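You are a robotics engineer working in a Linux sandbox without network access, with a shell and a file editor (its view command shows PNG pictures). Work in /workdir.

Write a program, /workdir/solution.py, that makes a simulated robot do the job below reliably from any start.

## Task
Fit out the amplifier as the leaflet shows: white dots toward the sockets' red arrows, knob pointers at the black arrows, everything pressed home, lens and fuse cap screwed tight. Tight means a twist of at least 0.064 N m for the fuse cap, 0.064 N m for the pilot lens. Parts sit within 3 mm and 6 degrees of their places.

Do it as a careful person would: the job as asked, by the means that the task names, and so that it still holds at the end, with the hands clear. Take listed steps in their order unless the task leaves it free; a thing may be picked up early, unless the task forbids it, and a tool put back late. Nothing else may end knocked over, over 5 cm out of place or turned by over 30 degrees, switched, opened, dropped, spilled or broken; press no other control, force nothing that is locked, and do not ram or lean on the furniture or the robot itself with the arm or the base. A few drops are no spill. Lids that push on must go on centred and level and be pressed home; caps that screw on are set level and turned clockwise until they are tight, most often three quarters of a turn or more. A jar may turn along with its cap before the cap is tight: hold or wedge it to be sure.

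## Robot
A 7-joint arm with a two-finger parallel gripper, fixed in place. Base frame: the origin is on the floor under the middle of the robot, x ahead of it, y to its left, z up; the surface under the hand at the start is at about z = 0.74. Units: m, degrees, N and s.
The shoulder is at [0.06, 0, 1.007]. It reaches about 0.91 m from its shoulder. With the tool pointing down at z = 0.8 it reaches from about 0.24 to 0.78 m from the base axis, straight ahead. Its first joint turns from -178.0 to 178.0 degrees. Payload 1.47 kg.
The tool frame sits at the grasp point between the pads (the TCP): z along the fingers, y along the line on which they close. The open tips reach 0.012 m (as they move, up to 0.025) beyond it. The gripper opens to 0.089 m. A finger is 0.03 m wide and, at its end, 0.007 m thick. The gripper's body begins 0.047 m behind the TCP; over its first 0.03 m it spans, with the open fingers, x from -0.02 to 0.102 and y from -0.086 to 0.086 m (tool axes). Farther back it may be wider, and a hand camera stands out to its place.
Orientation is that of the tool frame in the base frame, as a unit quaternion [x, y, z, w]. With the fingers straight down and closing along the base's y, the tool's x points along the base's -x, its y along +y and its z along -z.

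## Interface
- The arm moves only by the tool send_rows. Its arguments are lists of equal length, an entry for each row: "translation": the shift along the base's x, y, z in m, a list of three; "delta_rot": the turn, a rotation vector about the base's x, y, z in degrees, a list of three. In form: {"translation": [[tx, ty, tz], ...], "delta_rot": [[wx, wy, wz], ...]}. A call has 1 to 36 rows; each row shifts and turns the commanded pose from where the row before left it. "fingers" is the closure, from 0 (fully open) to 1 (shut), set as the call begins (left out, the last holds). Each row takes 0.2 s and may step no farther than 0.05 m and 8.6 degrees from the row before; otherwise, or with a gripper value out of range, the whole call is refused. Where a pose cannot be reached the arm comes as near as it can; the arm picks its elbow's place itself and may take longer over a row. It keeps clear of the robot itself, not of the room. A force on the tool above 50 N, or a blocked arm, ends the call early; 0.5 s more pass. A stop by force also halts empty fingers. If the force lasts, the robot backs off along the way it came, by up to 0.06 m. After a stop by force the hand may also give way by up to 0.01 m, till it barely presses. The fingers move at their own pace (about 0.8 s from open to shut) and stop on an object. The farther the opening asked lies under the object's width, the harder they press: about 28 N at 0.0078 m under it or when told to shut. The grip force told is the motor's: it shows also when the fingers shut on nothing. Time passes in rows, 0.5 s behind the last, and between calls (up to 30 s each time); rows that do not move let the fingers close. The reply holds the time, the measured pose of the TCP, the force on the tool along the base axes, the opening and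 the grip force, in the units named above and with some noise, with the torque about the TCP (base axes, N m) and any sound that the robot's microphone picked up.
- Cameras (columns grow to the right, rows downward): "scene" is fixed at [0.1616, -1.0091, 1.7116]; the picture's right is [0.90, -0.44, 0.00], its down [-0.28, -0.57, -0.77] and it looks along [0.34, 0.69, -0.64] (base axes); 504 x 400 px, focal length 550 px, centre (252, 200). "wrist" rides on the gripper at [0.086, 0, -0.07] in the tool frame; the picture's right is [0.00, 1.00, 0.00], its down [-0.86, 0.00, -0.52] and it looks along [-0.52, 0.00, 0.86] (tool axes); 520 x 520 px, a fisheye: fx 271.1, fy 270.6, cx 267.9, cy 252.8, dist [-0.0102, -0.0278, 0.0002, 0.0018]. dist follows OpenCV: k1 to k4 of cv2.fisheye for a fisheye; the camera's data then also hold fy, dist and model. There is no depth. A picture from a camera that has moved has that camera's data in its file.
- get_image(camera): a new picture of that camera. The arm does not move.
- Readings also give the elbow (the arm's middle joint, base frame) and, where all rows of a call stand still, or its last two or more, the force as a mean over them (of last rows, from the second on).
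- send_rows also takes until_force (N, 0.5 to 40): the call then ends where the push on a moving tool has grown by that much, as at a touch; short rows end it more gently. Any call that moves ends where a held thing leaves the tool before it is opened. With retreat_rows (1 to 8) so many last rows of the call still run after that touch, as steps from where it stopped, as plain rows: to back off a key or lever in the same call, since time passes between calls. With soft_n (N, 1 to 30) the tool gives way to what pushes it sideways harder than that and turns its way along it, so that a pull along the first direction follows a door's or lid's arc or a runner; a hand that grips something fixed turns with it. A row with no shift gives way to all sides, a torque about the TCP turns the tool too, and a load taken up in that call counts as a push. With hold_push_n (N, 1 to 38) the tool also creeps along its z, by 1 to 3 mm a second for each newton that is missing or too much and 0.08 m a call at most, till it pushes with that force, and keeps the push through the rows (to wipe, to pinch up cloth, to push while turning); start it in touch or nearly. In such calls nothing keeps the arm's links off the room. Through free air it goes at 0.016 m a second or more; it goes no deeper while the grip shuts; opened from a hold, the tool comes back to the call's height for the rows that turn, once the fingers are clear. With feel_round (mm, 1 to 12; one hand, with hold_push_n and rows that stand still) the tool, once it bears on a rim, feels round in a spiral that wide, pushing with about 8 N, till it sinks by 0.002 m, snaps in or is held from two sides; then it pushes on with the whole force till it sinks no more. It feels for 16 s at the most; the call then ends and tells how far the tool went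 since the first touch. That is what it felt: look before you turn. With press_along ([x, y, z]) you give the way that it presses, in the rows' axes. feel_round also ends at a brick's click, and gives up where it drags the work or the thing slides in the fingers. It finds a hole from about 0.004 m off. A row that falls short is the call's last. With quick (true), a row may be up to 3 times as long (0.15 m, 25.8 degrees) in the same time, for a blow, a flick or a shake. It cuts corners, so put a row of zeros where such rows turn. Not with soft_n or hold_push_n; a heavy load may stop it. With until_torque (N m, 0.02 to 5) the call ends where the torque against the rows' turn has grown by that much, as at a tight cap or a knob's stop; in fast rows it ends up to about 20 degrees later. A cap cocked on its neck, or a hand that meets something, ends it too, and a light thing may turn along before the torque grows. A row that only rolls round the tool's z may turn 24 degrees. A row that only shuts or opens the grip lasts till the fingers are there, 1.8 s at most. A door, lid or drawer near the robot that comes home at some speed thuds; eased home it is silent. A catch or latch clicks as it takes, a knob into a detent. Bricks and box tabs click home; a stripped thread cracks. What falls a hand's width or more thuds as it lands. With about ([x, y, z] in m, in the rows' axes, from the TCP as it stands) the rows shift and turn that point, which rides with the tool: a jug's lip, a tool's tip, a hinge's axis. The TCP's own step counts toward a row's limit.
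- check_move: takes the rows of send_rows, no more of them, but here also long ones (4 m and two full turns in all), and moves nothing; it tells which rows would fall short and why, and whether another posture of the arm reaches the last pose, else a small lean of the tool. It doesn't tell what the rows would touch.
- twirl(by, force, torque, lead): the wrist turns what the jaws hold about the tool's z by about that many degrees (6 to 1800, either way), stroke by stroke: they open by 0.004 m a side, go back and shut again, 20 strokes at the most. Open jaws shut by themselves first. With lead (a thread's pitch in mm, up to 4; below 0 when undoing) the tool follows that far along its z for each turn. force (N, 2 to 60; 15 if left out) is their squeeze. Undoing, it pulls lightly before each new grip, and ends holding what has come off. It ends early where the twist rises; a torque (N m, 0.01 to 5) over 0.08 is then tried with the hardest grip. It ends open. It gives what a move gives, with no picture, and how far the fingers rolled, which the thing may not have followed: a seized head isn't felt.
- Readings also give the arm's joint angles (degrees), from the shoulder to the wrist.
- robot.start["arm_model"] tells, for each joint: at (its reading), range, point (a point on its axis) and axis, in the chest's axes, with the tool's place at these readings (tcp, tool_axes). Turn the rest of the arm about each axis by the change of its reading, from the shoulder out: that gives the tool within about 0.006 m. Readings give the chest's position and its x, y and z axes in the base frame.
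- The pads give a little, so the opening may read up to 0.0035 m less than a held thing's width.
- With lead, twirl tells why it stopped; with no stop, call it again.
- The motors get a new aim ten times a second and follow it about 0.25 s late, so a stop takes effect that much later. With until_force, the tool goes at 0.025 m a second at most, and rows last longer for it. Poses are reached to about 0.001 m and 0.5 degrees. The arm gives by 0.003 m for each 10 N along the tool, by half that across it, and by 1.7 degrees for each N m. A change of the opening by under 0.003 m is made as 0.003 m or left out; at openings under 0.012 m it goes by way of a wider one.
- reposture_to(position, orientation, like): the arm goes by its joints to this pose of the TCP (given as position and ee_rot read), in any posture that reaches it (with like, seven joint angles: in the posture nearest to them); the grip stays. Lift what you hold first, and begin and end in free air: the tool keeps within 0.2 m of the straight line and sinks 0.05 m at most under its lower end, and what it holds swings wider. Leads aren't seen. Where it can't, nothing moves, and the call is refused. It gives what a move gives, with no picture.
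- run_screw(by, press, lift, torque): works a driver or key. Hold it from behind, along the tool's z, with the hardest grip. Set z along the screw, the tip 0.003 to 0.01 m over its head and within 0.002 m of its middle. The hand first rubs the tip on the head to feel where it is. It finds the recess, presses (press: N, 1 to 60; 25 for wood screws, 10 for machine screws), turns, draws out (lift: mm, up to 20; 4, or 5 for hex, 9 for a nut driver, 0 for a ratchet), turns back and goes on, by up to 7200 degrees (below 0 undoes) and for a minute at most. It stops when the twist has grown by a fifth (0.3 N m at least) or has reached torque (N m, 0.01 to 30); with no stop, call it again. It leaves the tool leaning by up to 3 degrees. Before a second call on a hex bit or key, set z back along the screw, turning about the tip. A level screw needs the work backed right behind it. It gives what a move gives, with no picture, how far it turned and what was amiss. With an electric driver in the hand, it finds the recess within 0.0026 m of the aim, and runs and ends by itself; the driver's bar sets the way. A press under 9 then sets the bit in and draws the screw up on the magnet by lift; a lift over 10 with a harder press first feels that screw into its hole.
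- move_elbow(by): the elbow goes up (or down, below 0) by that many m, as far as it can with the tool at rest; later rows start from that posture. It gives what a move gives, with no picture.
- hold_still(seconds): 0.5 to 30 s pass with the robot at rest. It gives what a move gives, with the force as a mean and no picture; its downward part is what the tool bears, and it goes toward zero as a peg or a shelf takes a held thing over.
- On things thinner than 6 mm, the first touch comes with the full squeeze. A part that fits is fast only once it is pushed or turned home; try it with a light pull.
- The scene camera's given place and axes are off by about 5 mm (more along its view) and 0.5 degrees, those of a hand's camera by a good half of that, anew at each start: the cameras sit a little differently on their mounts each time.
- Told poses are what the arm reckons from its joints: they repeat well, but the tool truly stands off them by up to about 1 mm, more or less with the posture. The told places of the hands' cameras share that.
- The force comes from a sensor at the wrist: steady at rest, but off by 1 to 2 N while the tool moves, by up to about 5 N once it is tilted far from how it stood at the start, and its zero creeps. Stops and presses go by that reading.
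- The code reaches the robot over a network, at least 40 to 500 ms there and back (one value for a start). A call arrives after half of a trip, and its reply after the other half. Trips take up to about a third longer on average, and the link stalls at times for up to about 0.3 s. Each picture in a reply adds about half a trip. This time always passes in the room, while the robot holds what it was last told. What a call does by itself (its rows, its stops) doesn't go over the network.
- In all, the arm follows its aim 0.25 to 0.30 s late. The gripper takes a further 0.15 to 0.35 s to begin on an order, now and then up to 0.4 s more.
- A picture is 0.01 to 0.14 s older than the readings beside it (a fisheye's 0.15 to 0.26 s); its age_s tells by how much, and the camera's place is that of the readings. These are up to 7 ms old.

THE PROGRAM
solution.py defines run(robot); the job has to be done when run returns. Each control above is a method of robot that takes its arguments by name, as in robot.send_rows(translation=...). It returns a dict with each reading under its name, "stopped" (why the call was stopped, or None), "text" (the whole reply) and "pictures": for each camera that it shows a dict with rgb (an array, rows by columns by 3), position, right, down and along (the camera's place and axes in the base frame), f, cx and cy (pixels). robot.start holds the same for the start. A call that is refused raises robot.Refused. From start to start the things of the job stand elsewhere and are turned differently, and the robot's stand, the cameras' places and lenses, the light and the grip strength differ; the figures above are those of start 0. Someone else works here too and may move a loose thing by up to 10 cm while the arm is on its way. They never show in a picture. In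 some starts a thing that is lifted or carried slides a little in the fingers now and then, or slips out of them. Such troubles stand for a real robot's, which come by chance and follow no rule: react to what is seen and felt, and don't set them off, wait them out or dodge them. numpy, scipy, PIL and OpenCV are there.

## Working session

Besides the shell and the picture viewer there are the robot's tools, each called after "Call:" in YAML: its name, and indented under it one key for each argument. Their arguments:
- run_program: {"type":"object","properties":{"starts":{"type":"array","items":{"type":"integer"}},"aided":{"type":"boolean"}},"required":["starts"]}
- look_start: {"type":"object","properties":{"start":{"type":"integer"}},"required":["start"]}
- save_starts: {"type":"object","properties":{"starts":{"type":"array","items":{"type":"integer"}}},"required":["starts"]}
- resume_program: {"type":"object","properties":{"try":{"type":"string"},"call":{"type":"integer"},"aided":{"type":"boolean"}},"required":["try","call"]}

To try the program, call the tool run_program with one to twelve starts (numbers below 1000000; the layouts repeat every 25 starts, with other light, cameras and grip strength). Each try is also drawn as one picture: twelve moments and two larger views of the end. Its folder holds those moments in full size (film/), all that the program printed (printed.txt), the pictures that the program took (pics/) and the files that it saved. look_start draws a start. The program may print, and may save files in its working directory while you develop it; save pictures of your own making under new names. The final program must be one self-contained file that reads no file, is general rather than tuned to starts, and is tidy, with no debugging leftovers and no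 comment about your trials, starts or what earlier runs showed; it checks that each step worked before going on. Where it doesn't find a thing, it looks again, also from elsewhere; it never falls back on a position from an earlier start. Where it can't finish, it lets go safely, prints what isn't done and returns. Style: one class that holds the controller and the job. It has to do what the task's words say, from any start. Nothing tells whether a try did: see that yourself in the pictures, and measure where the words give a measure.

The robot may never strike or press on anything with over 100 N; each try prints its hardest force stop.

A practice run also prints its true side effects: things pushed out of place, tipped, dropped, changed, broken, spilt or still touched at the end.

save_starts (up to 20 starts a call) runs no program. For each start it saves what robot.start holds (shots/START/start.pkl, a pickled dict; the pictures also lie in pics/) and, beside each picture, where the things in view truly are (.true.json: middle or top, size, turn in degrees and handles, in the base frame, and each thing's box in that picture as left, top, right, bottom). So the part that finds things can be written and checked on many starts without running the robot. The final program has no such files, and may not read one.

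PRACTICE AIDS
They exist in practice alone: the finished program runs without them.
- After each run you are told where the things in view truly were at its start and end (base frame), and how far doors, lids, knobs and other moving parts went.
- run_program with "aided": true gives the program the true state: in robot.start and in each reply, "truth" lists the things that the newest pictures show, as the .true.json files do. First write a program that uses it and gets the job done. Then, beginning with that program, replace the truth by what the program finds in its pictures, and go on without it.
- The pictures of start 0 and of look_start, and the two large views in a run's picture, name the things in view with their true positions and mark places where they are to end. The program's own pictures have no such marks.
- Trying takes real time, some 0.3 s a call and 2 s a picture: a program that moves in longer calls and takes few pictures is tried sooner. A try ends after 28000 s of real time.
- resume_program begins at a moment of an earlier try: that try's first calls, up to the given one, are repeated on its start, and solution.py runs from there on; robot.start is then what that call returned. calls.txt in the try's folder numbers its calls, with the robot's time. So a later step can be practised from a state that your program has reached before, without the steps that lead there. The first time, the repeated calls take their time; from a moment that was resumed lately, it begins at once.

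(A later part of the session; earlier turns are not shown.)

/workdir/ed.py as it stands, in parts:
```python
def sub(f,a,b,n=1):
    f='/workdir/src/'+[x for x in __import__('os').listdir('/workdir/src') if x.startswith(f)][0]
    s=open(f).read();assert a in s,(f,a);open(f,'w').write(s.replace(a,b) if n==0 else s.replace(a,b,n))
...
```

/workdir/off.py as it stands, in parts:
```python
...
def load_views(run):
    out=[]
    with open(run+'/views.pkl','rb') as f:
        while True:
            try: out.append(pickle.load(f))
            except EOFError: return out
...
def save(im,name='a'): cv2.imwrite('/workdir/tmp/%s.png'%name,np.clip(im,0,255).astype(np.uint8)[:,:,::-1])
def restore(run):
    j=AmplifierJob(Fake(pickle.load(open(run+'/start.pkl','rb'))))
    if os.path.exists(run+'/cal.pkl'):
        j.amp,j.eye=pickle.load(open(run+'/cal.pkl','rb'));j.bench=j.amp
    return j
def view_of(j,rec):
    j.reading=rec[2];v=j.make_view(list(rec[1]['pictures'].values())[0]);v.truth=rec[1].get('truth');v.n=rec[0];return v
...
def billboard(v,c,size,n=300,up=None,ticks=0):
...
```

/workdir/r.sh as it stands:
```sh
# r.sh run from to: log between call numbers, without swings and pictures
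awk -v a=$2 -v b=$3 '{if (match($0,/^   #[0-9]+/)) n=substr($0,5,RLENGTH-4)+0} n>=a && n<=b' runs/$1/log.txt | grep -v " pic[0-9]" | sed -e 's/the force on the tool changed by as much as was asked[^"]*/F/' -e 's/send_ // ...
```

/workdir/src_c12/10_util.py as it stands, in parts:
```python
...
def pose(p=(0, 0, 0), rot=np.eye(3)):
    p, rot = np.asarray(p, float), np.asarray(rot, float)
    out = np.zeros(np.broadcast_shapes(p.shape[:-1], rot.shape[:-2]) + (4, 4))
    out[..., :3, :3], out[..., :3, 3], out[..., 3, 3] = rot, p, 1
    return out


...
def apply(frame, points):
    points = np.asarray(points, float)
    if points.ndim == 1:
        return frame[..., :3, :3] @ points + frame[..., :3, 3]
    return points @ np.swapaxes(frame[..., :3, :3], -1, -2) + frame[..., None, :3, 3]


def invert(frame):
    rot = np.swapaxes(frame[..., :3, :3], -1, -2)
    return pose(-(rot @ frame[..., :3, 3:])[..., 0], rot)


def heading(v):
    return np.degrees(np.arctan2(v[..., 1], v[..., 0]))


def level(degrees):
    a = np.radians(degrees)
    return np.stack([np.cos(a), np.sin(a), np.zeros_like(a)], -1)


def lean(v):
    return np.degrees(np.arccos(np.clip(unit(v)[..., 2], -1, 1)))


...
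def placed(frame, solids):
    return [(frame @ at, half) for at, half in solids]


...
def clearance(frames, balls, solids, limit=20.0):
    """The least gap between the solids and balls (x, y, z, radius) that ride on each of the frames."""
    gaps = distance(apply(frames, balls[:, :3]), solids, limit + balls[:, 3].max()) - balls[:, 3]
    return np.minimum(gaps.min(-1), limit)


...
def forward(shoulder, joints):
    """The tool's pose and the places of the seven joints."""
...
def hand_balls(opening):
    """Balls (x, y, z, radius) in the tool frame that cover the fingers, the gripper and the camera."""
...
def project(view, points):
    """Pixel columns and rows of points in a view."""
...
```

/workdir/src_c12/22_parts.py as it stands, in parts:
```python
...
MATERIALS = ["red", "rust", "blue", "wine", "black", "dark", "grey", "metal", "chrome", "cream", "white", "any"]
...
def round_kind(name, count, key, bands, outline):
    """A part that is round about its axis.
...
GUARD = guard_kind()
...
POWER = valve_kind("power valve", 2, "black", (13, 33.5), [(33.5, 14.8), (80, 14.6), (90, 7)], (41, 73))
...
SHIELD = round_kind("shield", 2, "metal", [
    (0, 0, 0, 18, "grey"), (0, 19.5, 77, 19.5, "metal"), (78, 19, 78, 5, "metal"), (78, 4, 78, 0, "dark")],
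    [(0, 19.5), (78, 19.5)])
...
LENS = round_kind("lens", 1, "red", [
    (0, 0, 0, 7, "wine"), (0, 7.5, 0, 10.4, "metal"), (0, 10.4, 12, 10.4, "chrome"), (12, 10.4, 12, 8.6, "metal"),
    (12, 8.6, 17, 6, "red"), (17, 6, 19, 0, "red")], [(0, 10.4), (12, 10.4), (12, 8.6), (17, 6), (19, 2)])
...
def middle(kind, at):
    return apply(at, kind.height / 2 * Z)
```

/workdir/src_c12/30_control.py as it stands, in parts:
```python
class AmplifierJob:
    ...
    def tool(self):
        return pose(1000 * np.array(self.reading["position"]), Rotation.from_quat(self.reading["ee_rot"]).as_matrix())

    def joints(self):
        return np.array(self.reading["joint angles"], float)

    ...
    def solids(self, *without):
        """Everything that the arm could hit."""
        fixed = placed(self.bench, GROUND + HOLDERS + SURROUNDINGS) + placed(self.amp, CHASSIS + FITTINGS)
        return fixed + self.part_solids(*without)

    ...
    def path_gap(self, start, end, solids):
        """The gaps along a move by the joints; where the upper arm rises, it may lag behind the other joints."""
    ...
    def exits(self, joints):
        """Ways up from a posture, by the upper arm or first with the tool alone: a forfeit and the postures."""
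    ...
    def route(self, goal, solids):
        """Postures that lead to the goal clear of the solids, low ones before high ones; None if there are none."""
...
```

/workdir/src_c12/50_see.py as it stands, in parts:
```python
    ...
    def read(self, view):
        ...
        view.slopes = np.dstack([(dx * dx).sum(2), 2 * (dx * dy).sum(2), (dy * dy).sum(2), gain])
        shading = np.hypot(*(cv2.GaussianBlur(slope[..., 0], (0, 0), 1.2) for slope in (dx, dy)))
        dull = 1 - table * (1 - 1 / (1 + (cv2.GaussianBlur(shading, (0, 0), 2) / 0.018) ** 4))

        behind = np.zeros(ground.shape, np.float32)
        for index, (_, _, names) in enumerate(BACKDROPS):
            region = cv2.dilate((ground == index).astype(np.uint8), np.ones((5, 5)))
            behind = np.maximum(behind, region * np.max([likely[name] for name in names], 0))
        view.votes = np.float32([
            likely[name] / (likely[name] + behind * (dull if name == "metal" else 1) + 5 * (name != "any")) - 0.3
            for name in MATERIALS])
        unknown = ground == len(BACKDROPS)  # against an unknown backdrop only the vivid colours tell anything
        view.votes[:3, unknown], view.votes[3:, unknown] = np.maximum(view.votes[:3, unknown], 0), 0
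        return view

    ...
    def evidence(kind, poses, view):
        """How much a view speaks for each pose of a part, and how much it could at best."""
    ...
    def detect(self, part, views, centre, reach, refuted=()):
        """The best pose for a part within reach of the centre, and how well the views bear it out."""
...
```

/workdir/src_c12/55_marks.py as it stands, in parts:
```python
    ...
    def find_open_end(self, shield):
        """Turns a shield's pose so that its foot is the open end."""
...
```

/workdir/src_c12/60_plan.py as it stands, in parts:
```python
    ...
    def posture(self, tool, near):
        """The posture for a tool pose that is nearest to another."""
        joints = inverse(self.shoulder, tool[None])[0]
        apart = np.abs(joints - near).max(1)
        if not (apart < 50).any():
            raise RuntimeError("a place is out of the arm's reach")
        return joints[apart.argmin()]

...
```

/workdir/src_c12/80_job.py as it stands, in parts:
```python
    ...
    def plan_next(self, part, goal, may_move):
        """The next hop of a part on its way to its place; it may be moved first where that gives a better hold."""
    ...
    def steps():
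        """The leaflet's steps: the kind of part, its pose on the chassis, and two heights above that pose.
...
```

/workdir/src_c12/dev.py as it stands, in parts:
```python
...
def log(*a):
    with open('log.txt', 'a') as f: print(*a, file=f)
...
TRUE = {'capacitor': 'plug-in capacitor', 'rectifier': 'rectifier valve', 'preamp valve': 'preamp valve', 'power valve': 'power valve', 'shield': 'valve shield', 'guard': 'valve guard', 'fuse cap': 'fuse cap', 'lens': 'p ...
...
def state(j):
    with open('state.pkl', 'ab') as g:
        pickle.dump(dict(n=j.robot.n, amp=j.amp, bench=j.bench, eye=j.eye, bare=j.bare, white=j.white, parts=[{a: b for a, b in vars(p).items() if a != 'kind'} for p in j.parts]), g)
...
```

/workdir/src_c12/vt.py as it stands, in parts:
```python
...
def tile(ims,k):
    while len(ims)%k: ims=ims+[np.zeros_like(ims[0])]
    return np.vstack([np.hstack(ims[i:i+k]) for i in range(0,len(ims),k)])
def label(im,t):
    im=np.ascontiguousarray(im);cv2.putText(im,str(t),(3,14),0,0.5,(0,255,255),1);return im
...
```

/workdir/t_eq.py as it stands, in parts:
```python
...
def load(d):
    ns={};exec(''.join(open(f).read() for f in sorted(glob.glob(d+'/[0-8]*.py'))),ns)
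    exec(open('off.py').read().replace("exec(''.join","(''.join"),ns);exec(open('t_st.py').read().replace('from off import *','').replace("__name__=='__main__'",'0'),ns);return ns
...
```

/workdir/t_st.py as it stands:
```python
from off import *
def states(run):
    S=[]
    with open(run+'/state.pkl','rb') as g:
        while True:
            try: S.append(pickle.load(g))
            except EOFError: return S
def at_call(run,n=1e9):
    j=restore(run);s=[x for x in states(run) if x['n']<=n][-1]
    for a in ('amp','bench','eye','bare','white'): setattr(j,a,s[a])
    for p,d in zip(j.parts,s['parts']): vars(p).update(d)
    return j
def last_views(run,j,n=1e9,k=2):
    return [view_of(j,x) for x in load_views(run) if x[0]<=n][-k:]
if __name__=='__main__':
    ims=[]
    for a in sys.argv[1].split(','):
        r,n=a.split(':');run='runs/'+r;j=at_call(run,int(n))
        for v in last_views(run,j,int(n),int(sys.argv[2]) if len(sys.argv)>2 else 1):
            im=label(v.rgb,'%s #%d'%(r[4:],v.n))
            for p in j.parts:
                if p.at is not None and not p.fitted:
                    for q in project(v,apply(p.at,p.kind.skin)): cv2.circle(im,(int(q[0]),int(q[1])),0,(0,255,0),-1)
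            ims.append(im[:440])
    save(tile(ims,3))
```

```bash
cd /workdir && sh r.sh 038_start198 1360 1385 XXX 200; cat > tmp/n5.py <<'EOF'
from t_st import *
run='runs/038_start198'
j=at_call(run,648)
V=last_views(run,j,648,1)
import pickle
for n,o,last in load_views(run):
    if n<=648: L=last
j.reading=dict(L);j.opening=46.7;j.aim=j.tool()
print(j.joints())
def travel(goal,solids):
    print('goal',goal.round(),(invert(j.amp)@forward(j.shoulder,goal)[0])[:3].T.round(2).tolist())
    print(j.path_gap(goal,goal,solids), j.path_gap(j.joints(),j.joints(),solids))
    print(j.route(goal,solids))
    for a,up in j.exits(j.joints()):
        for b,down in j.exits(goal):
            st=up+down[::-1]+[goal]
            print(a,b,[j.path_gap(x,y,solids).min().round() for x,y in zip([j.joints()]+st,st)],end=';')
        print()
    raise SystemExit
j.travel=travel
p=[q for q in j.parts if q.kind is SHIELD and q.at is not None and lean(q.at[:3,2])<5][0]
j.find_open_end(p)
EOF
PYTHONPATH=.:$PYTHONPATH python tmp/n5.py | cut -c1-400; cat off.py | head -50
```

```text
MOVED valve guard [-194.1 -225.5 807.1] tilt 89 yaw 180.0 call 1360
 #1361 t2593 swing K[-177. -314. 988.] q[ -55 38 0 58 4 108 -110] dq1 
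 #1362 t2595 swing K[-140. -245. 956.] q[-34 24 -1 88 -23 88 -93] dq1 
 #1363 t2596 swing K[-145. -242. 912.] q[-34 29 -1 88 -22 88 -94] dq1 
< locate . K[-192.5 -223.9 806. ] tilt 88 head 165.5 q0.79 TRUE d[-1.6 -1.7 1.1] tilt 89 yaw 180.0 ft [0.738, 0.876] cpu2
< plan_hop guard hop(4.3/0.0 final) lean 73>15 end K[ -8. -73. 854.] pitch 15 cpu8
> take guard hop(4.3/0.0 final) call 1365
 #1366 t2609 swing K[-139. -245. 1055.] q[-33 13 -1 88 -22 88 -94] dq0 
 #1367 t2613 swing K[-274. -223. 934.] q[-86 -3 -2 148 83 75 36] dq2 
 #1368 t2614 swing K[-273. -224. 863.] q[-84 11 -3 146 86 74 24] dq3 
< confirm True 
 #1371 t2619 K[-225.8 -223.8 849.3] F[ 0.9 -0.5 -1.7] w60.2/0 u7 
 #1372 t2620 K[-226.1 -223.8 849.5] F[ 0.8 -0.4 -1.3] w44.2/23 g 
 #1373 t2623 K[-225.5 -224. 889.1] F[ 1.1 -0.4 -2.3] w44.2/23 u15 
 #1374 t2629 swing K[ -7. -116. 1052.] q[ -31 12 1 90 13 77 -124] dq1 ['heard: pop']
 #1375 t2630 swing K[ -8. -116. 956.] q[ -31 22 1 90 13 76 -124] dq1 
 #1376 t2632 K[ -8. -115.8 932.2] F[ 1.3 -0.1 -2.3] w44.2/23 u5 
 #1377 t2638 K[ -8.3 -115.4 898.3] F[ 1. 0.2 -2.3] w44.2/23 u4 S26
< lower above 9.8 
 #1379 t2640 K[ -9. -115.7 896. ] F[ 1.8 0.4 -2.4] w44.2/23 
 #1380 t2642 K[ -9.1 -115.2 894.3] F[ 2.7 -0.7 -1.8] w44.2/23 
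 #1381 t2644 K[ -9.1 -115.2 891. ] F[ 1.5 -0.1 -2. ] w44.2/22 
 #1382 t2645 K[ -9. -115.2 891.1] F[ 1.5 0.3 -2.4] w44.2/23 
< seat above 2.6 
 #1383 t2646 K[ -9. -115.2 891.1] F[ 1.1 0. -1.5] w60.2/0 g 
 #1384 t2648 K[ -9.2 -128.2 940.2] F[ 1. 0.1 -1.6] w60.2/0 
 #1385 t2650 K[ -9. -128.1 940.1] F[ 1.2 0.3 -1.5] w0.0/22 g 
[ 30.4  18.6   0.3 111.6  34.9  66.  106.5]
goal [ 57.  24.   0.  99. -10.  71. 151.] [[-0.0, -0.96, 0.29], [-1.0, 0.0, 0.0], [-0.0, -0.29, -0.96], [-193.83, 527.4, 876.17]]
[16.9 16.9 16.9] [20. 20. 20.]
None
0 0 [np.float64(-16.0)];0 5 [np.float64(-15.0), np.float64(0.0)];0 10 [np.float64(-16.0), np.float64(-7.0)];0 16 [np.float64(-11.0), np.float64(-10.0)];0 24 [np.float64(-10.0), np.float64(-10.0)];0 36 [np.float64(-5.0), np.float64(-11.0)];0 20 [np.float64(-17.0), np.float64(-8.0)];0 35 [np.float64(-8.0), np.float64(-8.0), np.float64(-8.0)];0 49 [np.float64(-7.0), np.float64(-8.0), np.float64(-8.0)
5 0 [np.float64(20.0), np.float64(-15.0)];5 5 [np.float64(20.0), np.float64(-16.0), np.float64(0.0)];5 10 [np.float64(20.0), np.float64(-12.0), np.float64(-7.0)];5 16 [np.float64(20.0), np.float64(-5.0), np.float64(-10.0)];5 24 [np.float64(20.0), np.float64(2.0), np.float64(-10.0)];5 36 [np.float64(20.0), np.float64(4.0), np.float64(-11.0)];5 20 [np.float64(20.0), np.float64(-9.0), np.float64(-8.0
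10 0 [np.float64(20.0), np.float64(-13.0)];10 5 [np.float64(20.0), np.float64(-10.0), np.float64(0.0)];10 10 [np.float64(20.0), np.float64(-9.0), np.float64(-7.0)];10 16 [np.float64(20.0), np.float64(6.0), np.float64(-10.0)];10 24 [np.float64(20.0), np.float64(11.0), np.float64(-10.0)];10 36 [np.float64(20.0), np.float64(12.0), np.float64(-11.0)];10 20 [np.float64(20.0), np.float64(-11.0), np.floa
16 0 [np.float64(20.0), np.float64(-16.0)];16 5 [np.float64(20.0), np.float64(-12.0), np.float64(0.0)];16 10 [np.float64(20.0), np.float64(-3.0), np.float64(-7.0)];16 16 [np.float64(20.0), np.float64(11.0), np.float64(-10.0)];16 24 [np.float64(20.0), np.float64(14.0), np.float64(-10.0)];16 36 [np.float64(20.0), np.float64(14.0), np.float64(-11.0)];16 20 [np.float64(20.0), np.float64(-14.0), np.flo
24 0 [np.float64(20.0), np.float64(-10.0)];24 5 [np.float64(20.0), np.float64(-16.0), np.float64(0.0)];24 10 [np.float64(20.0), np.float64(7.0), np.float64(-7.0)];24 16 [np.float64(20.0), np.float64(20.0), np.float64(-10.0)];24 24 [np.float64(20.0), np.float64(20.0), np.float64(-10.0)];24 36 [np.float64(20.0), np.float64(20.0), np.float64(-11.0)];24 20 [np.float64(20.0), np.float64(-8.0), np.float
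36 0 [np.float64(20.0), np.float64(-11.0)];36 5 [np.float64(20.0), np.float64(-14.0), np.float64(0.0)];36 10 [np.float64(20.0), np.float64(8.0), np.float64(-7.0)];36 16 [np.float64(20.0), np.float64(20.0), np.float64(-10.0)];36 24 [np.float64(20.0), np.float64(20.0), np.float64(-10.0)];36 36 [np.float64(20.0), np.float64(20.0), np.float64(-11.0)];36 20 [np.float64(20.0), np.float64(-8.0), np.float
20 0 [np.float64(20.0), np.float64(-13.0)];20 5 [np.float64(20.0), np.float64(-11.0), np.float64(0.0)];20 10 [np.float64(20.0), np.float64(-9.0), np.float64(-7.0)];20 16 [np.float64(20.0), np.float64(3.0), np.float64(-10.0)];20 24 [np.float64(20.0), np.float64(10.0), np.float64(-10.0)];20 36 [np.float64(20.0), np.float64(17.0), np.float64(-11.0)];20 20 [np.float64(20.0), np.float64(-9.0), np.float
35 0 [np.float64(20.0), np.float64(20.0), np.float64(-15.0)];35 5 [np.float64(20.0), np.float64(20.0), np.float64(-12.0), np.float64(0.0)];35 10 [np.float64(20.0), np.float64(20.0), np.float64(1.0), np.float64(-7.0)];35 16 [np.float64(20.0), np.float64(20.0), np.float64(16.0), np.float64(-10.0)];35 24 [np.float64(20.0), np.float64(20.0), np.float64(20.0), np.float64(-10.0)];35 36 [np.float64(20.0)
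49 0 [np.float64(20.0), np.float64(20.0), np.float64(-8.0)];49 5 [np.float64(20.0), np.float64(20.0), np.float64(-16.0), np.float64(0.0)];49 10 [np.float64(20.0), np.float64(20.0), np.float64(8.0), np.float64(-7.0)];49 16 [np.float64(20.0), np.float64(20.0), np.float64(20.0), np.float64(-10.0)];49 24 [np.float64(20.0), np.float64(20.0), np.float64(20.0), np.float64(-10.0)];49 36 [np.float64(20.0),
20 0 [np.float64(20.0), np.float64(-20.0)];20 5 [np.float64(20.0), np.float64(-16.0), np.float64(0.0)];20 10 [np.float64(20.0), np.float64(-13.0), np.float64(-7.0)];20 16 [np.float64(20.0), np.float64(-2.0), np.float64(-10.0)];20 24 [np.float64(20.0), np.float64(7.0), np.float64(-10.0)];20 36 [np.float64(20.0), np.float64(11.0), np.float64(-11.0)];20 20 [np.float64(20.0), np.float64(-12.0), np.flo
35 0 [np.float64(20.0), np.float64(20.0), np.float64(-21.0)];35 5 [np.float64(20.0), np.float64(20.0), np.float64(-13.0), np.float64(0.0)];35 10 [np.float64(20.0), np.float64(20.0), np.float64(-4.0), np.float64(-7.0)];35 16 [np.float64(20.0), np.float64(20.0), np.float64(10.0), np.float64(-10.0)];35 24 [np.float64(20.0), np.float64(20.0), np.float64(20.0), np.float64(-10.0)];35 36 [np.float64(20.0
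49 0 [np.float64(20.0), np.float64(20.0), np.float64(-13.0)];49 5 [np.float64(20.0), np.float64(20.0), np.float64(-18.0), np.float64(0.0)];49 10 [np.float64(20.0), np.float64(20.0), np.float64(7.0), np.float64(-7.0)];49 16 [np.float64(20.0), np.float64(20.0), np.float64(20.0), np.float64(-10.0)];49 24 [np.float64(20.0), np.float64(20.0), np.float64(20.0), np.float64(-10.0)];49 36 [np.float64(20.0)
import glob,sys,pickle,json,time,os
exec(''.join(open(f).read() for f in sorted(glob.glob('/workdir/src/[0-8]*.py'))))
np.set_printoptions(precision=1,suppress=True,linewidth=200)
cv2.setNumThreads(1)
class Fake:
    class Refused(Exception): pass
    def __init__(s,start): s.start=start
def load_views(run):
    out=[]
    with open(run+'/views.pkl','rb') as f:
        while True:
            try: out.append(pickle.load(f))
            except EOFError: return out
def tile(ims,k):
    h=max(i.shape[0] for i in ims);w=max(i.shape[1] for i in ims)
    ims=[np.pad(i,((0,h-i.shape[0]),(0,w-i.shape[1]),(0,0))) for i in ims]
    while len(ims)%k: ims=ims+[np.zeros_like(ims[0])]
    return np.vstack([np.hstack(ims[i:i+k]) for i in range(0,len(ims),k)])
def label(im,t,y=14):
    im=np.ascontiguousarray(np.clip(im,0,255).astype(np.uint8));cv2.putText(im,str(t),(3,y),0,0.45,(255,255,0),1);return im
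def save(im,name='a'): cv2.imwrite('/workdir/tmp/%s.png'%name,np.clip(im,0,255).astype(np.uint8)[:,:,::-1])
def restore(run):
    j=AmplifierJob(Fake(pickle.load(open(run+'/start.pkl','rb'))))
    if os.path.exists(run+'/cal.pkl'):
        j.amp,j.eye=pickle.load(open(run+'/cal.pkl','rb'));j.bench=j.amp
    return j
def view_of(j,rec):
    j.reading=rec[2];v=j.make_view(list(rec[1]['pictures'].values())[0]);v.truth=rec[1].get('truth');v.n=rec[0];return v
RUNS=sorted(glob.glob('/workdir/runs/012_start*'),key=lambda r:int(r.split('start')[1]))
def close_views(run):
    """[(truth, [views])] of a survey run"""
    j=restore(run);L=load_views(run);todo=pickle.load(open(run+'/todo.pkl','rb'));k=11;out=[]
    for t in todo:
        if 'cartridge' in t['name']: continue
        n=2 if max(t['size'])>0.05 or 'lens' in t['name'] else 1
        out.append((t,[view_of(j,x) for x in L[k:k+n]]));k+=n
    return j,out
def billboard(v,c,size,n=300,up=None,ticks=0):
    d=unit(v.pose[:3,3]-c);f=along(c,d,v.pose[:3,1] if up is None else -np.asarray(up,float))
    P=plan_view(f,size/2,size/2,size/(n-1));px=project(v,P).astype(np.float32)
    im=label(cv2.remap(v.rgb,px[...,0],px[...,1],cv2.INTER_CUBIC),'')
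    if ticks:
        for a in np.arange(-20,21)*ticks:
            for b in np.arange(-20,21)*ticks:
                cv2.circle(im,(int(round((n-1)*(.5+a/size))),int(round((n-1)*(.5+b/size)))),1,(255,0,0) if a==0 or b==0 else (0,255,0),-1)
    return im
```

```bash
cd /workdir && grep -n "1373 \|1372 " runs/038_start198/calls.txt | head -3; sed -n 1372,1376p runs/038_start198/calls.txt | cut -c1-400; cat > tmp/n6.py <<'EOF'
from t_st import *
run='runs/038_start198'
j=at_call(run,1365)
for n,o,last in load_views(run):
    if n<=1365: L=last
j.reading=dict(L);j.opening=60;j.aim=j.tool()
p=[q for q in j.parts if q.kind is GUARD][0]
goal=j.amp@[s for s in j.steps() if s.kind is GUARD][0].place
hop=j.plan_next(p,goal,True)
tool=hop.start@hop.hold
print(apply(invert(j.amp),tool[:3,3]))
j.in_hand=invert(hop.hold);p.at=None
j.load=np.c_[apply(j.in_hand,GUARD.skin),np.full(len(GUARD.skin),2.0)]
q0=j.posture(pose(40*Z)@tool,np.array([-84,11,-3,146,86,74,24.]))
q1=np.array([-31,12,1,90,13,77,-124.])
print(q0)
S=j.solids();j.opening=44
print(j.path_gap(q0,q1,S).round())
V=[q for q in j.parts if q.kind is POWER]
VS=[s for v in V for s in placed(v.at,v.kind.solids)]
sh=np.linspace(0,1,60)[:,None]
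def gap(steps,S): 
    tools=forward(j.shoulder,steps)[0]
    return clearance(tools,j.load,S,80).min(),clearance(tools,hand_balls(44),S,80).min()
print('plain',gap(q0+(q1-q0)*sh,VS))
for k in range(7):
    print(k,[np.round(gap(q0+(q1-q0)*np.clip(sh-lag*np.eye(7)[k],0,1),VS)).tolist() for lag in (-0.1,-0.05,0.05,0.1,0.2)])
for s in np.linspace(0,1,11):
    t=forward(j.shoulder,q0+(q1-q0)*s)[0]
    P=apply(invert(j.amp)@t,j.load[:,:3])
    print(s.round(1),apply(invert(j.amp),t[:3,3]),P[P[:,2].argmin()],np.round(clearance(t[None],j.load,VS,200)))
EOF
PYTHONPATH=.:$PYTHONPATH python tmp/n6.py | cut -c1-400
```

```text
1372:1372 2620.5 s send_rows
1373:1373 2622.9 s send_rows
1372 2620.5 s send_rows
1373 2622.9 s send_rows
1374 2628.7 s reposture_to
1375 2629.8 s reposture_to
1376 2631.6 s send_rows
[-225.5 -223.9  849.3]
[-78.3   6.5  -0.  146.2  92.8  69.7  29.1]
[20. 20. 20. 20. 20. 20. 20. 20. 20. 20. 20. 20. 20. 20. 20. 20. 20. 20. 20. 20. 20. 20. 20. 20. 20. 20. 20. 20. 20. 20. 20. 20. 20. 20. 20. 20. 20. 20. 20. 20. 20. 20. 20. 20. 20. 20. 20. 20. 20.
 20. 20. 20. 20. 20. 20. 20. 20. 20. 20. 20. 20. 20. 20. 20. 20. 20. 20. 20. 20. 20. 20. 20. 20. 20. 20. 20. 20. 20. 20. 20. 20. 20. 20. 20. 20. 20. 20. 20. 20. 20. 20. 20. 20. 20. 20. 20. 20. 20.
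 20. 20. 20. 20. 20. 20. 20.]
plain (np.float64(26.33595085144043), np.float64(69.0724105834961))
0 [[20.0, 46.0], [25.0, 56.0], [29.0, 80.0], [33.0, 80.0], [41.0, 80.0]]
1 [[24.0, 65.0], [25.0, 67.0], [28.0, 71.0], [29.0, 73.0], [32.0, 77.0]]
2 [[26.0, 69.0], [26.0, 69.0], [26.0, 69.0], [26.0, 70.0], [26.0, 70.0]]
3 [[51.0, 80.0], [43.0, 80.0], [8.0, 55.0], [-10.0, 45.0], [-7.0, 38.0]]
4 [[-6.0, 75.0], [9.0, 71.0], [30.0, 69.0], [31.0, 70.0], [47.0, 78.0]]
5 [[24.0, 68.0], [25.0, 69.0], [28.0, 70.0], [29.0, 70.0], [32.0, 71.0]]
6 [[28.0, 69.0], [27.0, 69.0], [26.0, 69.0], [26.0, 69.0], [27.0, 70.0]]
0.0 [-225.5 -223.9  889.3] [-245.1 -244.9  779.3] [166.]
0.1 [-193.1 -209.8  904. ] [-213.8 -232.2  794.5] [117.]
0.2 [-165.  -193.8  917.1] [ -74.2 -216.9  820.5] [83.]
0.3 [-140.8 -177.5  929. ] [ -37.3 -200.1  846.2] [68.]
0.4 [-119.9 -162.3  940.5] [  -4.2 -172.7  872.6] [56.]
0.5 [-101.1 -149.1  952.3] [  20.7 -136.6  896.7] [30.]
0.6 [ -83.6 -138.3  965.3] [-87.3 -87.5 894.7] [33.]
0.7 [ -66.2 -129.7  980.6] [-76.4 -99.9 899.4] [45.]
0.8 [ -48.1 -123.   998.9] [ -57.1 -115.2  912.6] [39.]
0.9 [ -29.  -117.1 1021.1] [ -30.1 -129.   934.9] [43.]
1.0 [  -8.8 -111.3 1047.9] [  3.2 -14.  955.8] [61.]
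```

```bash
cd /workdir && sh r.sh 038_start177 1054 1076 XXX 200; cat > tmp/n7.py <<'EOF'
from t_st import *
run='runs/038_start177'
j=at_call(run,1074)
L=load_views(run)
c=apply(j.amp,(-184.8,-261.7,750.7))
V=[view_of(j,x) for x in L if 1066<x[0]<=1219]
ims=[]
for v in V:
    px=project(v,c)
    if 20<px[0]<500 and 20<px[1]<450 and np.linalg.norm(v.pose[:3,3]-c)<420: ims.append(label(billboard(v,c,90,220),'%d d%.0f'%(v.n,np.linalg.norm(v.pose[:3,3]-c))))
print(len(ims))
save(tile(ims[:12],6))
EOF
PYTHONPATH=.:$PYTHONPATH python tmp/n7.py
```

```text
< locate . K[ -38.9 -383.4 749.6] tilt 144 head 39.8 q0.46 TRUE d[-0. -0.4 1.1] tilt 139 yaw 165.0 ft [0.733, 0.766] 
< plan_hop lens hop(9.8/0.0 rest) lean 9>60 end K[-195. -285. 760.] pitch 134 cpu3
> take lens hop(9.8/0.0 rest) call 1054
 #1055 t1812 K[ -39. -407.7 830.3] F[ 0.3 -0.1 -0.2] w28.8/0 g 
 #1056 t1817 swing K[ -49. -387. 821.] q[-39 41 -2 85 13 51 88] dq2 
< confirm True 
 #1059 t1821 K[ -40.6 -383.5 771.5] F[0.2 0.2 0. ] w28.8/0 u7 
 #1060 t1823 K[ -40.7 -383.5 771.5] F[0.2 0.2 0.3] w20.8/23 g 
 #1061 t1825 K[ -41. -383.3 812.1] F[0.3 0.2 0. ] w20.8/23 u15 
 #1062 t1826 swing K[ -30. -392. 869.] q[-38 37 -3 84 14 51 89] dq0 
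 #1063 t1832 swing K[-206. -302. 800.] q[ -65 41 1 99 46 85 -148] dq1 
 #1064 t1833 K[-205.2 -302.5 777. ] F[0.8 0.2 0.9] w20.8/22 u5 
 #1065 t1836 K[-205.3 -303. 766. ] F[0.9 0.1 1.4] w20.8/22 u4 S12
< lower above -2.7 
 #1066 t1838 K[-205.3 -303. 766. ] F[1. 0.2 0.9] w28.8/0 g 
 #1067 t1839 K[-227. -339.9 790.7] F[0.8 0.3 0.9] w28.8/0 
 #1068 t1840 swing K[-216. -368. 874.] q[ -68 36 0 92 43 89 -148] dq0 
 #1069 t1842 swing K[-196. -348. 817.] q[ -50 28 0 103 12 62 -147] dq0 
MOVED pilot lens [-184.8 -261.7 750.7] tilt 139 yaw -12.0 call 1071
 #1072 t1844 swing K[-217. -359. 795.] q[ -57 49 0 75 17 92 -114] dq0 
> survey . lens call 1074
 #1075 t1848 swing K[-218. -360. 866.] q[ -57 44 1 73 17 100 -112] dq1 
 #1076 t1851 swing K[-79. -56. 966.] q[ -15 11 1 102 12 78 -138] dq1 
12
```

View /workdir/tmp/a.png

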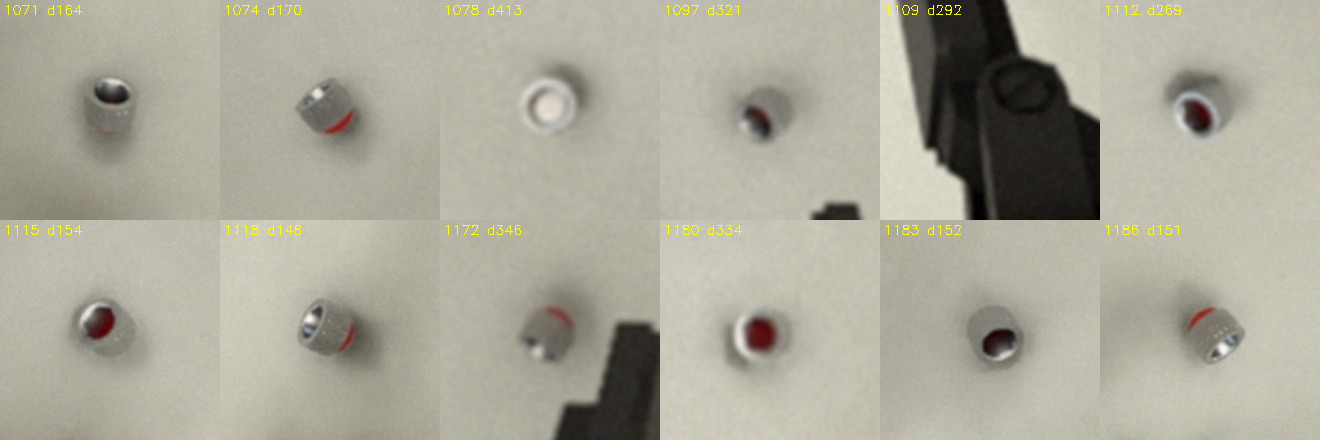

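```bash
cd /workdir && cat > tmp/n8.py <<'EOF'
from t_st import *
run='runs/038_start177'
j=at_call(run,1054)
L={x[0]:x for x in load_views(run)}
p=[q for q in j.parts if q.kind is LENS][0]
c=apply(j.amp,(-184.8,-261.7,750.7))
ims=[]
for a,b in ((1071,1074),(1115,1118),(1183,1186)):
    V=[view_of(j,L[n]) for n in (a,b)]
    p.at=j.amp@pose((-195,-285,750))
    q,at=j.detect(p,V,c,(25,25))
    print(a,q,middle(LENS,at)-c,lean(at[:3,2]),heading(at[:3,2]))
    for v in V:
        print('   ',[np.round(x,0) for x in j.evidence(LENS,at[None],v)])
        for m in ('chrome','metal','wine','red','any'):
            w=SimpleNamespace(**vars(v));w.rgb=np.dstack([255*(v.votes[MATERIALS.index(m)]+0.3)]*3)
            if a!=1183: ims.append(label(billboard(w,c,60,130),m))
save(tile(ims,10))
EOF
PYTHONPATH=.:$PYTHONPATH python tmp/n8.py; grep -h "locate" runs/03[5-8]_*/log.txt | grep -E "tilt 1[2-8][0-9] head.*ft \[0.7[34]., 0.7[67]" | cut -c1-130 | head -30
```

```text
1071 0.35429005390702417 [-0.3 -2.5 -0.9] 127.97761160724465 -92.05617382235383
    [array([158.]), array([479.])]
    [array([165.]), array([406.])]
1115 0.2927712246097243 [-0.8  0.8 -1.7] 167.5907731275864 154.21978050795298
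    [array([124.]), array([453.])]
    [array([156.]), array([456.])]
1183 0.2732994351783072 [-0.1  1.6 -1.5] 171.8156253329424 105.0515108211002
    [array([122.]), array([406.])]
    [array([130.]), array([469.])]
< locate . K[ -38.4 -383.1  749.5] tilt 141 head 19.2 q0.41 TRUE d[-0.9  0.3  0.4] tilt 139 yaw 165.0 ft [0.733, 0.766] 
< locate . K[ -38.9 -383.4  749.6] tilt 144 head 39.8 q0.46 TRUE d[-0.  -0.4  1.1] tilt 139 yaw 165.0 ft [0.733, 0.766] 
< locate . K[ -42.1 -379.4  749.7] tilt 176 head -79.8 q0.55 TRUE d[-0.5 -1.2 -1. ] tilt 166 yaw -132.0 ft [0.737, 0.762] 
```

View /workdir/tmp/a.png

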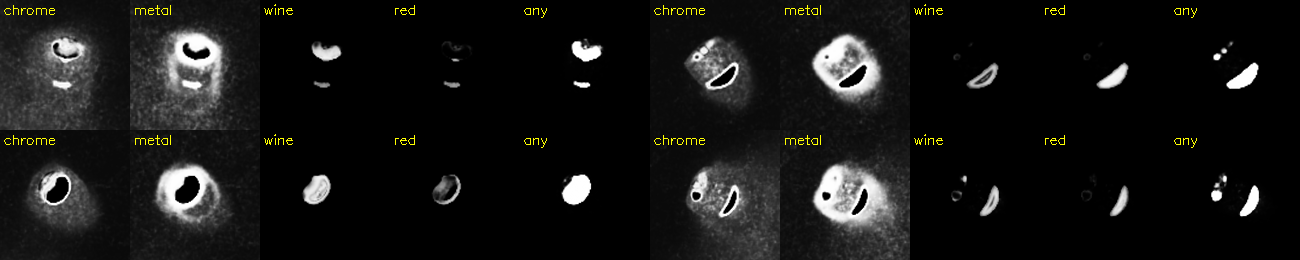

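```bash
cd /workdir && cat > tmp/e1.py <<'EOF'
import sys; sys.path.insert(0,'/workdir')
from ed import *
sub('50',"""        view.votes = np.float32([
            likely[name] / (likely[name] + behind * (dull if name == "metal" else 1) + 5 * (name != "any")) - 0.3
            for name in MATERIALS])
""","""        rivals = {"metal": behind * dull + 5, "chrome": behind * dull + 5, "any": behind}
        view.votes = np.float32([likely[name] / (likely[name] + rivals.get(name, behind + 5)) - 0.3
                                 for name in MATERIALS])
""")
EOF
python tmp/e1.py; PYTHONPATH=.:$PYTHONPATH python tmp/n8.py; cat t_res2.py; grep -n "def clearance" -A14 src/10_util.py; grep -n "def distance" -A22 src/10_util.py
```

```text
1071 0.4970580429802868 [-0.  -2.7 -0.7] 122.782426427646 -87.7533995128764
    [array([211.]), array([471.])]
    [array([217.]), array([370.])]
1115 0.36451486498100044 [-0.2  1.4  0.8] 78.47177729922068 94.92975411174538
    [array([129.]), array([449.])]
    [array([203.]), array([440.])]
1183 0.4469107511544347 [-0.9 -0.1 -0.9] 130.18401403813635 -94.55112974324122
    [array([220.]), array([489.])]
    [array([208.]), array([443.])]
# surveys of full runs against the truth: as logged, and with the present sources
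from t_sur import *
from t_st import states
import glob
R=sorted(sum([glob.glob('runs/%s'%a) for a in sys.argv[2:]],[]))
for r in R[int(sys.argv[1])::2]:
    j=restore(r);V=[view_of(j,x) for x in load_views(r)[5:11]];T=truths(j,V)
    s=[s for s in states(r) if s['bare'].size][0]
    for p,d in zip(j.parts,s['parts']): vars(p).update(d)
    old=compare(j,T,8)[:-1];q0=np.mean([p.quality for p in j.parts]);k0=sorted(p.quality for p in j.parts if p.kind in (KNOB,))[0];s0=min(p.quality for p in j.parts if p.kind is SHIELD);b0=len(s['bare'])
    j=restore(r);j.take_stock(V)
    print(r[5:],'dq%+.2f knob %.2f>%.2f shield %.2f>%.2f bare %d>%d'%(np.mean([p.quality for p in j.parts])-q0,k0,min(p.quality for p in j.parts if p.kind is KNOB),s0,min(p.quality for p in j.parts if p.kind is SHIELD),b0,len(j.bare)),old,compare(j,T,8)[:-1],flush=True)
97:def clearance(frames, balls, solids, limit=20.0):
98-    """The least gap between the solids and balls (x, y, z, radius) that ride on each of the frames."""
99-    gaps = distance(apply(frames, balls[:, :3]), solids, limit + balls[:, 3].max()) - balls[:, 3]
100-    return np.minimum(gaps.min(-1), limit)
101-
102-
103-# ---------------------------------------------------------------------------------- the arm
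104-
105-LINKS = np.array([[0, 0, 0], [0, 0, 293], [52.5, 0, 0], [-77.5, 0, 342.5], [0, 0, 0], [-76, 0, 97], [0, 0, 149.8]])
106-JOINT_LOW = np.array([-170, -110, -170, 29, -168, -90, -168])
107-JOINT_HIGH = np.array([170, 112, 170, 175, 168, 160, 168])
108-HALF_TURN = turn(Z, 180)
109-
110-
111-def forward(shoulder, joints):
76:def distance(points, solids, limit=30.0):
77-    """Signed distance of points (..., 3) from the nearest solid, up to the limit."""
78-    flat = points.reshape(-1, 3).astype(np.float32)
79-    out = np.full(len(flat), limit, np.float32)
80-    low, high = flat.min(0, initial=np.inf), flat.max(0, initial=-np.inf)
81-    for at, half in solids:
82-        reach = np.abs(at[:3, :3]) @ (half if len(half) == 3 else half[[0, 0, 1]]) + limit
83-        a, b = at[:3, 3] - reach, at[:3, 3] + reach
84-        if (a > high).any() or (b < low).any():
85-            continue
86-        near = np.flatnonzero((flat[:, 2] < b[2]) & (flat[:, 0] > a[0]) & (flat[:, 0] < b[0])
87-                              & (flat[:, 1] > a[1]) & (flat[:, 1] < b[1]))
88-        local = ((flat[near] - at[:3, 3]) @ at[:3, :3]).T
89-        if len(half) == 2:
90-            local = np.stack([np.hypot(local[0], local[1]), local[2]])
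91-        over = np.abs(local) - half[:, None]
92-        gap = np.sqrt((np.maximum(over, 0) ** 2).sum(0)) + np.minimum(over.max(0), 0)
93-        out[near] = np.minimum(out[near], gap)
94-    return out.reshape(points.shape[:-1])
95-
96-
97-def clearance(frames, balls, solids, limit=20.0):
98-    """The least gap between the solids and balls (x, y, z, radius) that ride on each of the frames."""
```

```bash
cd /workdir && cat > tmp/l_collect.py <<'EOF'
from t_st import *
import re
out=[]
for run in sorted(glob.glob('runs/02[78]_*')+glob.glob('runs/03[5678]_*')):
    if not os.path.exists(run+'/state.pkl'): continue
    pairs=[];pics=[];active=False
    for line in open(run+'/log.txt'):
        m=re.match(r'   #(\d+) pic',line)
        if m: pics.append(int(m.group(1)))
        if line.startswith('> screw_on lens'): active=True
        elif line.startswith('> screw_on') or line.startswith('> put_in'): active=False
        m=re.match(r'< locate .*TRUE d\[ *(\S+) +(\S+) +(\S+) *\] tilt (\d+)',line)
        if m and active and abs(float(m.group(1)))<15: pairs.append((pics[-2],pics[-1]))
    if run.endswith('038_start177'): pairs+=[(1071,1074),(1115,1118),(1183,1186)]
    if not pairs: continue
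    L={x[0]:x for x in load_views(run)}
    for a,b in pairs:
        T=[t for t in (L[b][1].get('truth') or []) if t['name']=='pilot lens']
        if not T: continue
        s=[x for x in states(run) if x['n']<=b][-1]
        out.append(dict(run=run,recs=[L[a],L[b]],truth=T[0],state=s,start=None))
    del L
print(len(out),sorted(o['truth']['tilt'] for o in out))
keep=[o for o in out if o['truth']['tilt']>12]+[o for o in out if o['truth']['tilt']<=12][::5]
pickle.dump(keep,open('tmp/lens_set.pkl','wb'));print(len(keep))
EOF
PYTHONPATH=.:$PYTHONPATH python tmp/l_collect.py
cat > tmp/l_eval.py <<'EOF'
from t_st import *
import off
S=pickle.load(open('tmp/lens_set.pkl','rb'))
def variant(mouth,barrel,ring,gain):
    k=round_kind("lens",1,"red",[(0,0,0,7,mouth),(0,7.5,0,10.4,"metal"),(0,10.4,12,10.4,barrel),(12,10.4,12,8.6,"metal"),(12,8.6,17,6,"red"),(17,6,19,0,"red")],[(0,10.4),(12,10.4),(12,8.6),(17,6),(19,2)])
    LENS.spots,LENS.edges=k.spots,k.edges
    if ring: LENS.edges=np.vstack([k.edges,[(*(7.3*o),*np.cross(Z,o),*-Z,*-Z,ring) for o in level(np.arange(0.,360,22.5))]])
    LENS.name='shield' if gain else 'lens'
J=[]
for o in S:
    j=restore(o['run']);s=o['state']
    for a in ('amp','bench','eye','bare','white'): setattr(j,a,s[a])
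    for p,d in zip(j.parts,s['parts']): vars(p).update(d)
    J.append((j,o))
for name in sys.argv[1:]:
    m,b,r,g=name.split(',');variant(m,b,float(r),int(g));R=[]
    for j,o in J:
        p=[q for q in j.parts if q.kind is LENS][0];V=[view_of(j,x) for x in o['recs']]
        c=1000*np.array(o['truth']['centre']);p.at=pose(c+[3,3,-9]);p.failed=[]
        q,at=j.detect(p,V,c,(25,25))
        R.append((o['truth']['tilt'],q,lean(at[:3,2])-o['truth']['tilt'],np.linalg.norm(middle(LENS,at)-c)))
    R=np.array(sorted(R));print(name,'q mean %.2f min %.2f; tilt err mean %.1f; pos %.2f'%(R[:,1].mean(),R[:,1].min(),np.abs(R[:,2]).mean(),R[:,3].mean()))
    print('   ',' '.join('%d:%.2f/%+d'%tuple(r[:3]) for r in R if r[0]>100 or abs(r[2])>9 or r[1]<.45),flush=True)
EOF
(PYTHONPATH=.:$PYTHONPATH python tmp/l_eval.py wine,chrome,0,0 wine,chrome,4,0 wine,chrome,0,1 > tmp/o1.txt &  PYTHONPATH=.:$PYTHONPATH python tmp/l_eval.py any,chrome,4,0 wine,chrome,4,1 any,chrome,4,1 > tmp/o2.txt; wait); cat tmp/o1.txt tmp/o2.txt
```

```text
109 [0, 0, 0, 0, 0, 0, 0, 0, 0, 0, 0, 0, 0, 0, 0, 0, 0, 0, 0, 0, 0, 0, 0, 0, 0, 0, 0, 0, 0, 0, 0, 0, 0, 0, 0, 0, 0, 0, 0, 0, 0, 0, 0, 0, 0, 0, 0, 0, 0, 0, 0, 0, 0, 0, 0, 0, 0, 0, 0, 0, 0, 0, 0, 0, 0, 0, 0, 0, 0, 0, 0, 0, 0, 0, 0, 0, 0, 0, 0, 0, 0, 0, 0, 0, 0, 0, 26, 26, 26, 26, 29, 31, 31, 31, 90, 90, 90, 90, 90, 90, 139, 139, 139, 139, 139, 139, 166, 166, 180]
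41
wine,chrome,0,0 q mean 0.65 min 0.36; tilt err mean 8.2; pos 1.74
    26:0.68/-25 26:0.76/-25 31:0.62/-22 31:0.63/-25 31:0.73/-25 90:0.71/-9 139:0.36/-60 139:0.45/-8 139:0.46/+4 139:0.47/+39 139:0.48/+39 139:0.50/-16 166:0.43/+7 166:0.61/-1 180:0.76/-4
wine,chrome,4,0 q mean 0.67 min 0.42; tilt err mean 7.6; pos 1.55
    26:0.68/-25 26:0.76/-25 31:0.62/-22 31:0.63/-25 31:0.73/-25 90:0.71/-9 139:0.42/-60 139:0.50/-8 139:0.50/+39 139:0.54/-16 139:0.63/-8 139:0.64/-6 166:0.56/-11 166:0.72/-2 180:0.83/-4
wine,chrome,0,1 q mean 0.77 min 0.51; tilt err mean 9.0; pos 1.77
    26:0.79/-17 26:0.80/-18 26:0.80/-25 26:0.88/-25 31:0.75/-25 31:0.76/-25 31:0.84/-25 90:0.84/-9 139:0.51/-60 139:0.62/-8 139:0.63/+3 139:0.64/+39 139:0.65/+38 139:0.65/-14 166:0.60/-5 166:0.79/-1 180:0.91/-1
any,chrome,4,0 q mean 0.72 min 0.43; tilt err mean 82.9; pos 2.23
    0:0.68/+157 0:0.70/+163 0:0.70/+154 0:0.71/+151 0:0.73/+158 0:0.74/+154 0:0.74/+151 0:0.77/+152 0:0.77/+174 0:0.80/+153 0:0.80/+153 0:0.81/+153 0:0.82/+152 26:0.75/+150 26:0.76/+150 26:0.76/+145 26:0.81/+146 29:0.70/+143 31:0.71/+144 31:0.74/+142 31:0.77/+143 90:0.71/-9 90:0.73/+17 90:0.76/+13 139:0.43/-59 139:0.53/-8 139:0.55/-15 139:0.58/+40 139:0.68/-5 139:0.69/-6 166:0.61/-10 166:0.78/-2 180:0.88/-5
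wine,chrome,4,1 q mean 0.79 min 0.58; tilt err mean 8.2; pos 1.68
    26:0.79/-17 26:0.80/-18 26:0.80/-25 26:0.88/-25 31:0.75/-25 31:0.76/-25 31:0.84/-25 90:0.84/-9 139:0.58/-60 139:0.70/-7 139:0.72/-14 139:0.73/+9 139:0.75/+38 139:0.83/+0 166:0.73/-8 166:0.90/-2 180:1.00/-2
any,chrome,4,1 q mean 0.86 min 0.73; tilt err mean 87.4; pos 2.09
    0:0.78/+163 0:0.81/+153 0:0.81/+153 0:0.82/+152 0:0.82/+167 0:0.83/+157 0:0.83/+167 0:0.84/+153 0:0.85/+168 0:0.86/+154 0:0.89/+159 0:0.89/+153 0:0.90/+152 0:0.92/+175 26:0.89/+148 26:0.90/+150 26:0.91/+147 26:0.93/+148 29:0.83/+143 31:0.83/+142 31:0.86/+142 31:0.89/+144 90:0.88/+41 90:0.89/+22 90:0.91/+28 139:0.73/-13 139:0.74/-6 139:0.76/-7 139:0.78/+39 139:0.87/+1 139:0.88/+2 166:0.79/+3 166:0.96/-2 180:1.05/-5
```

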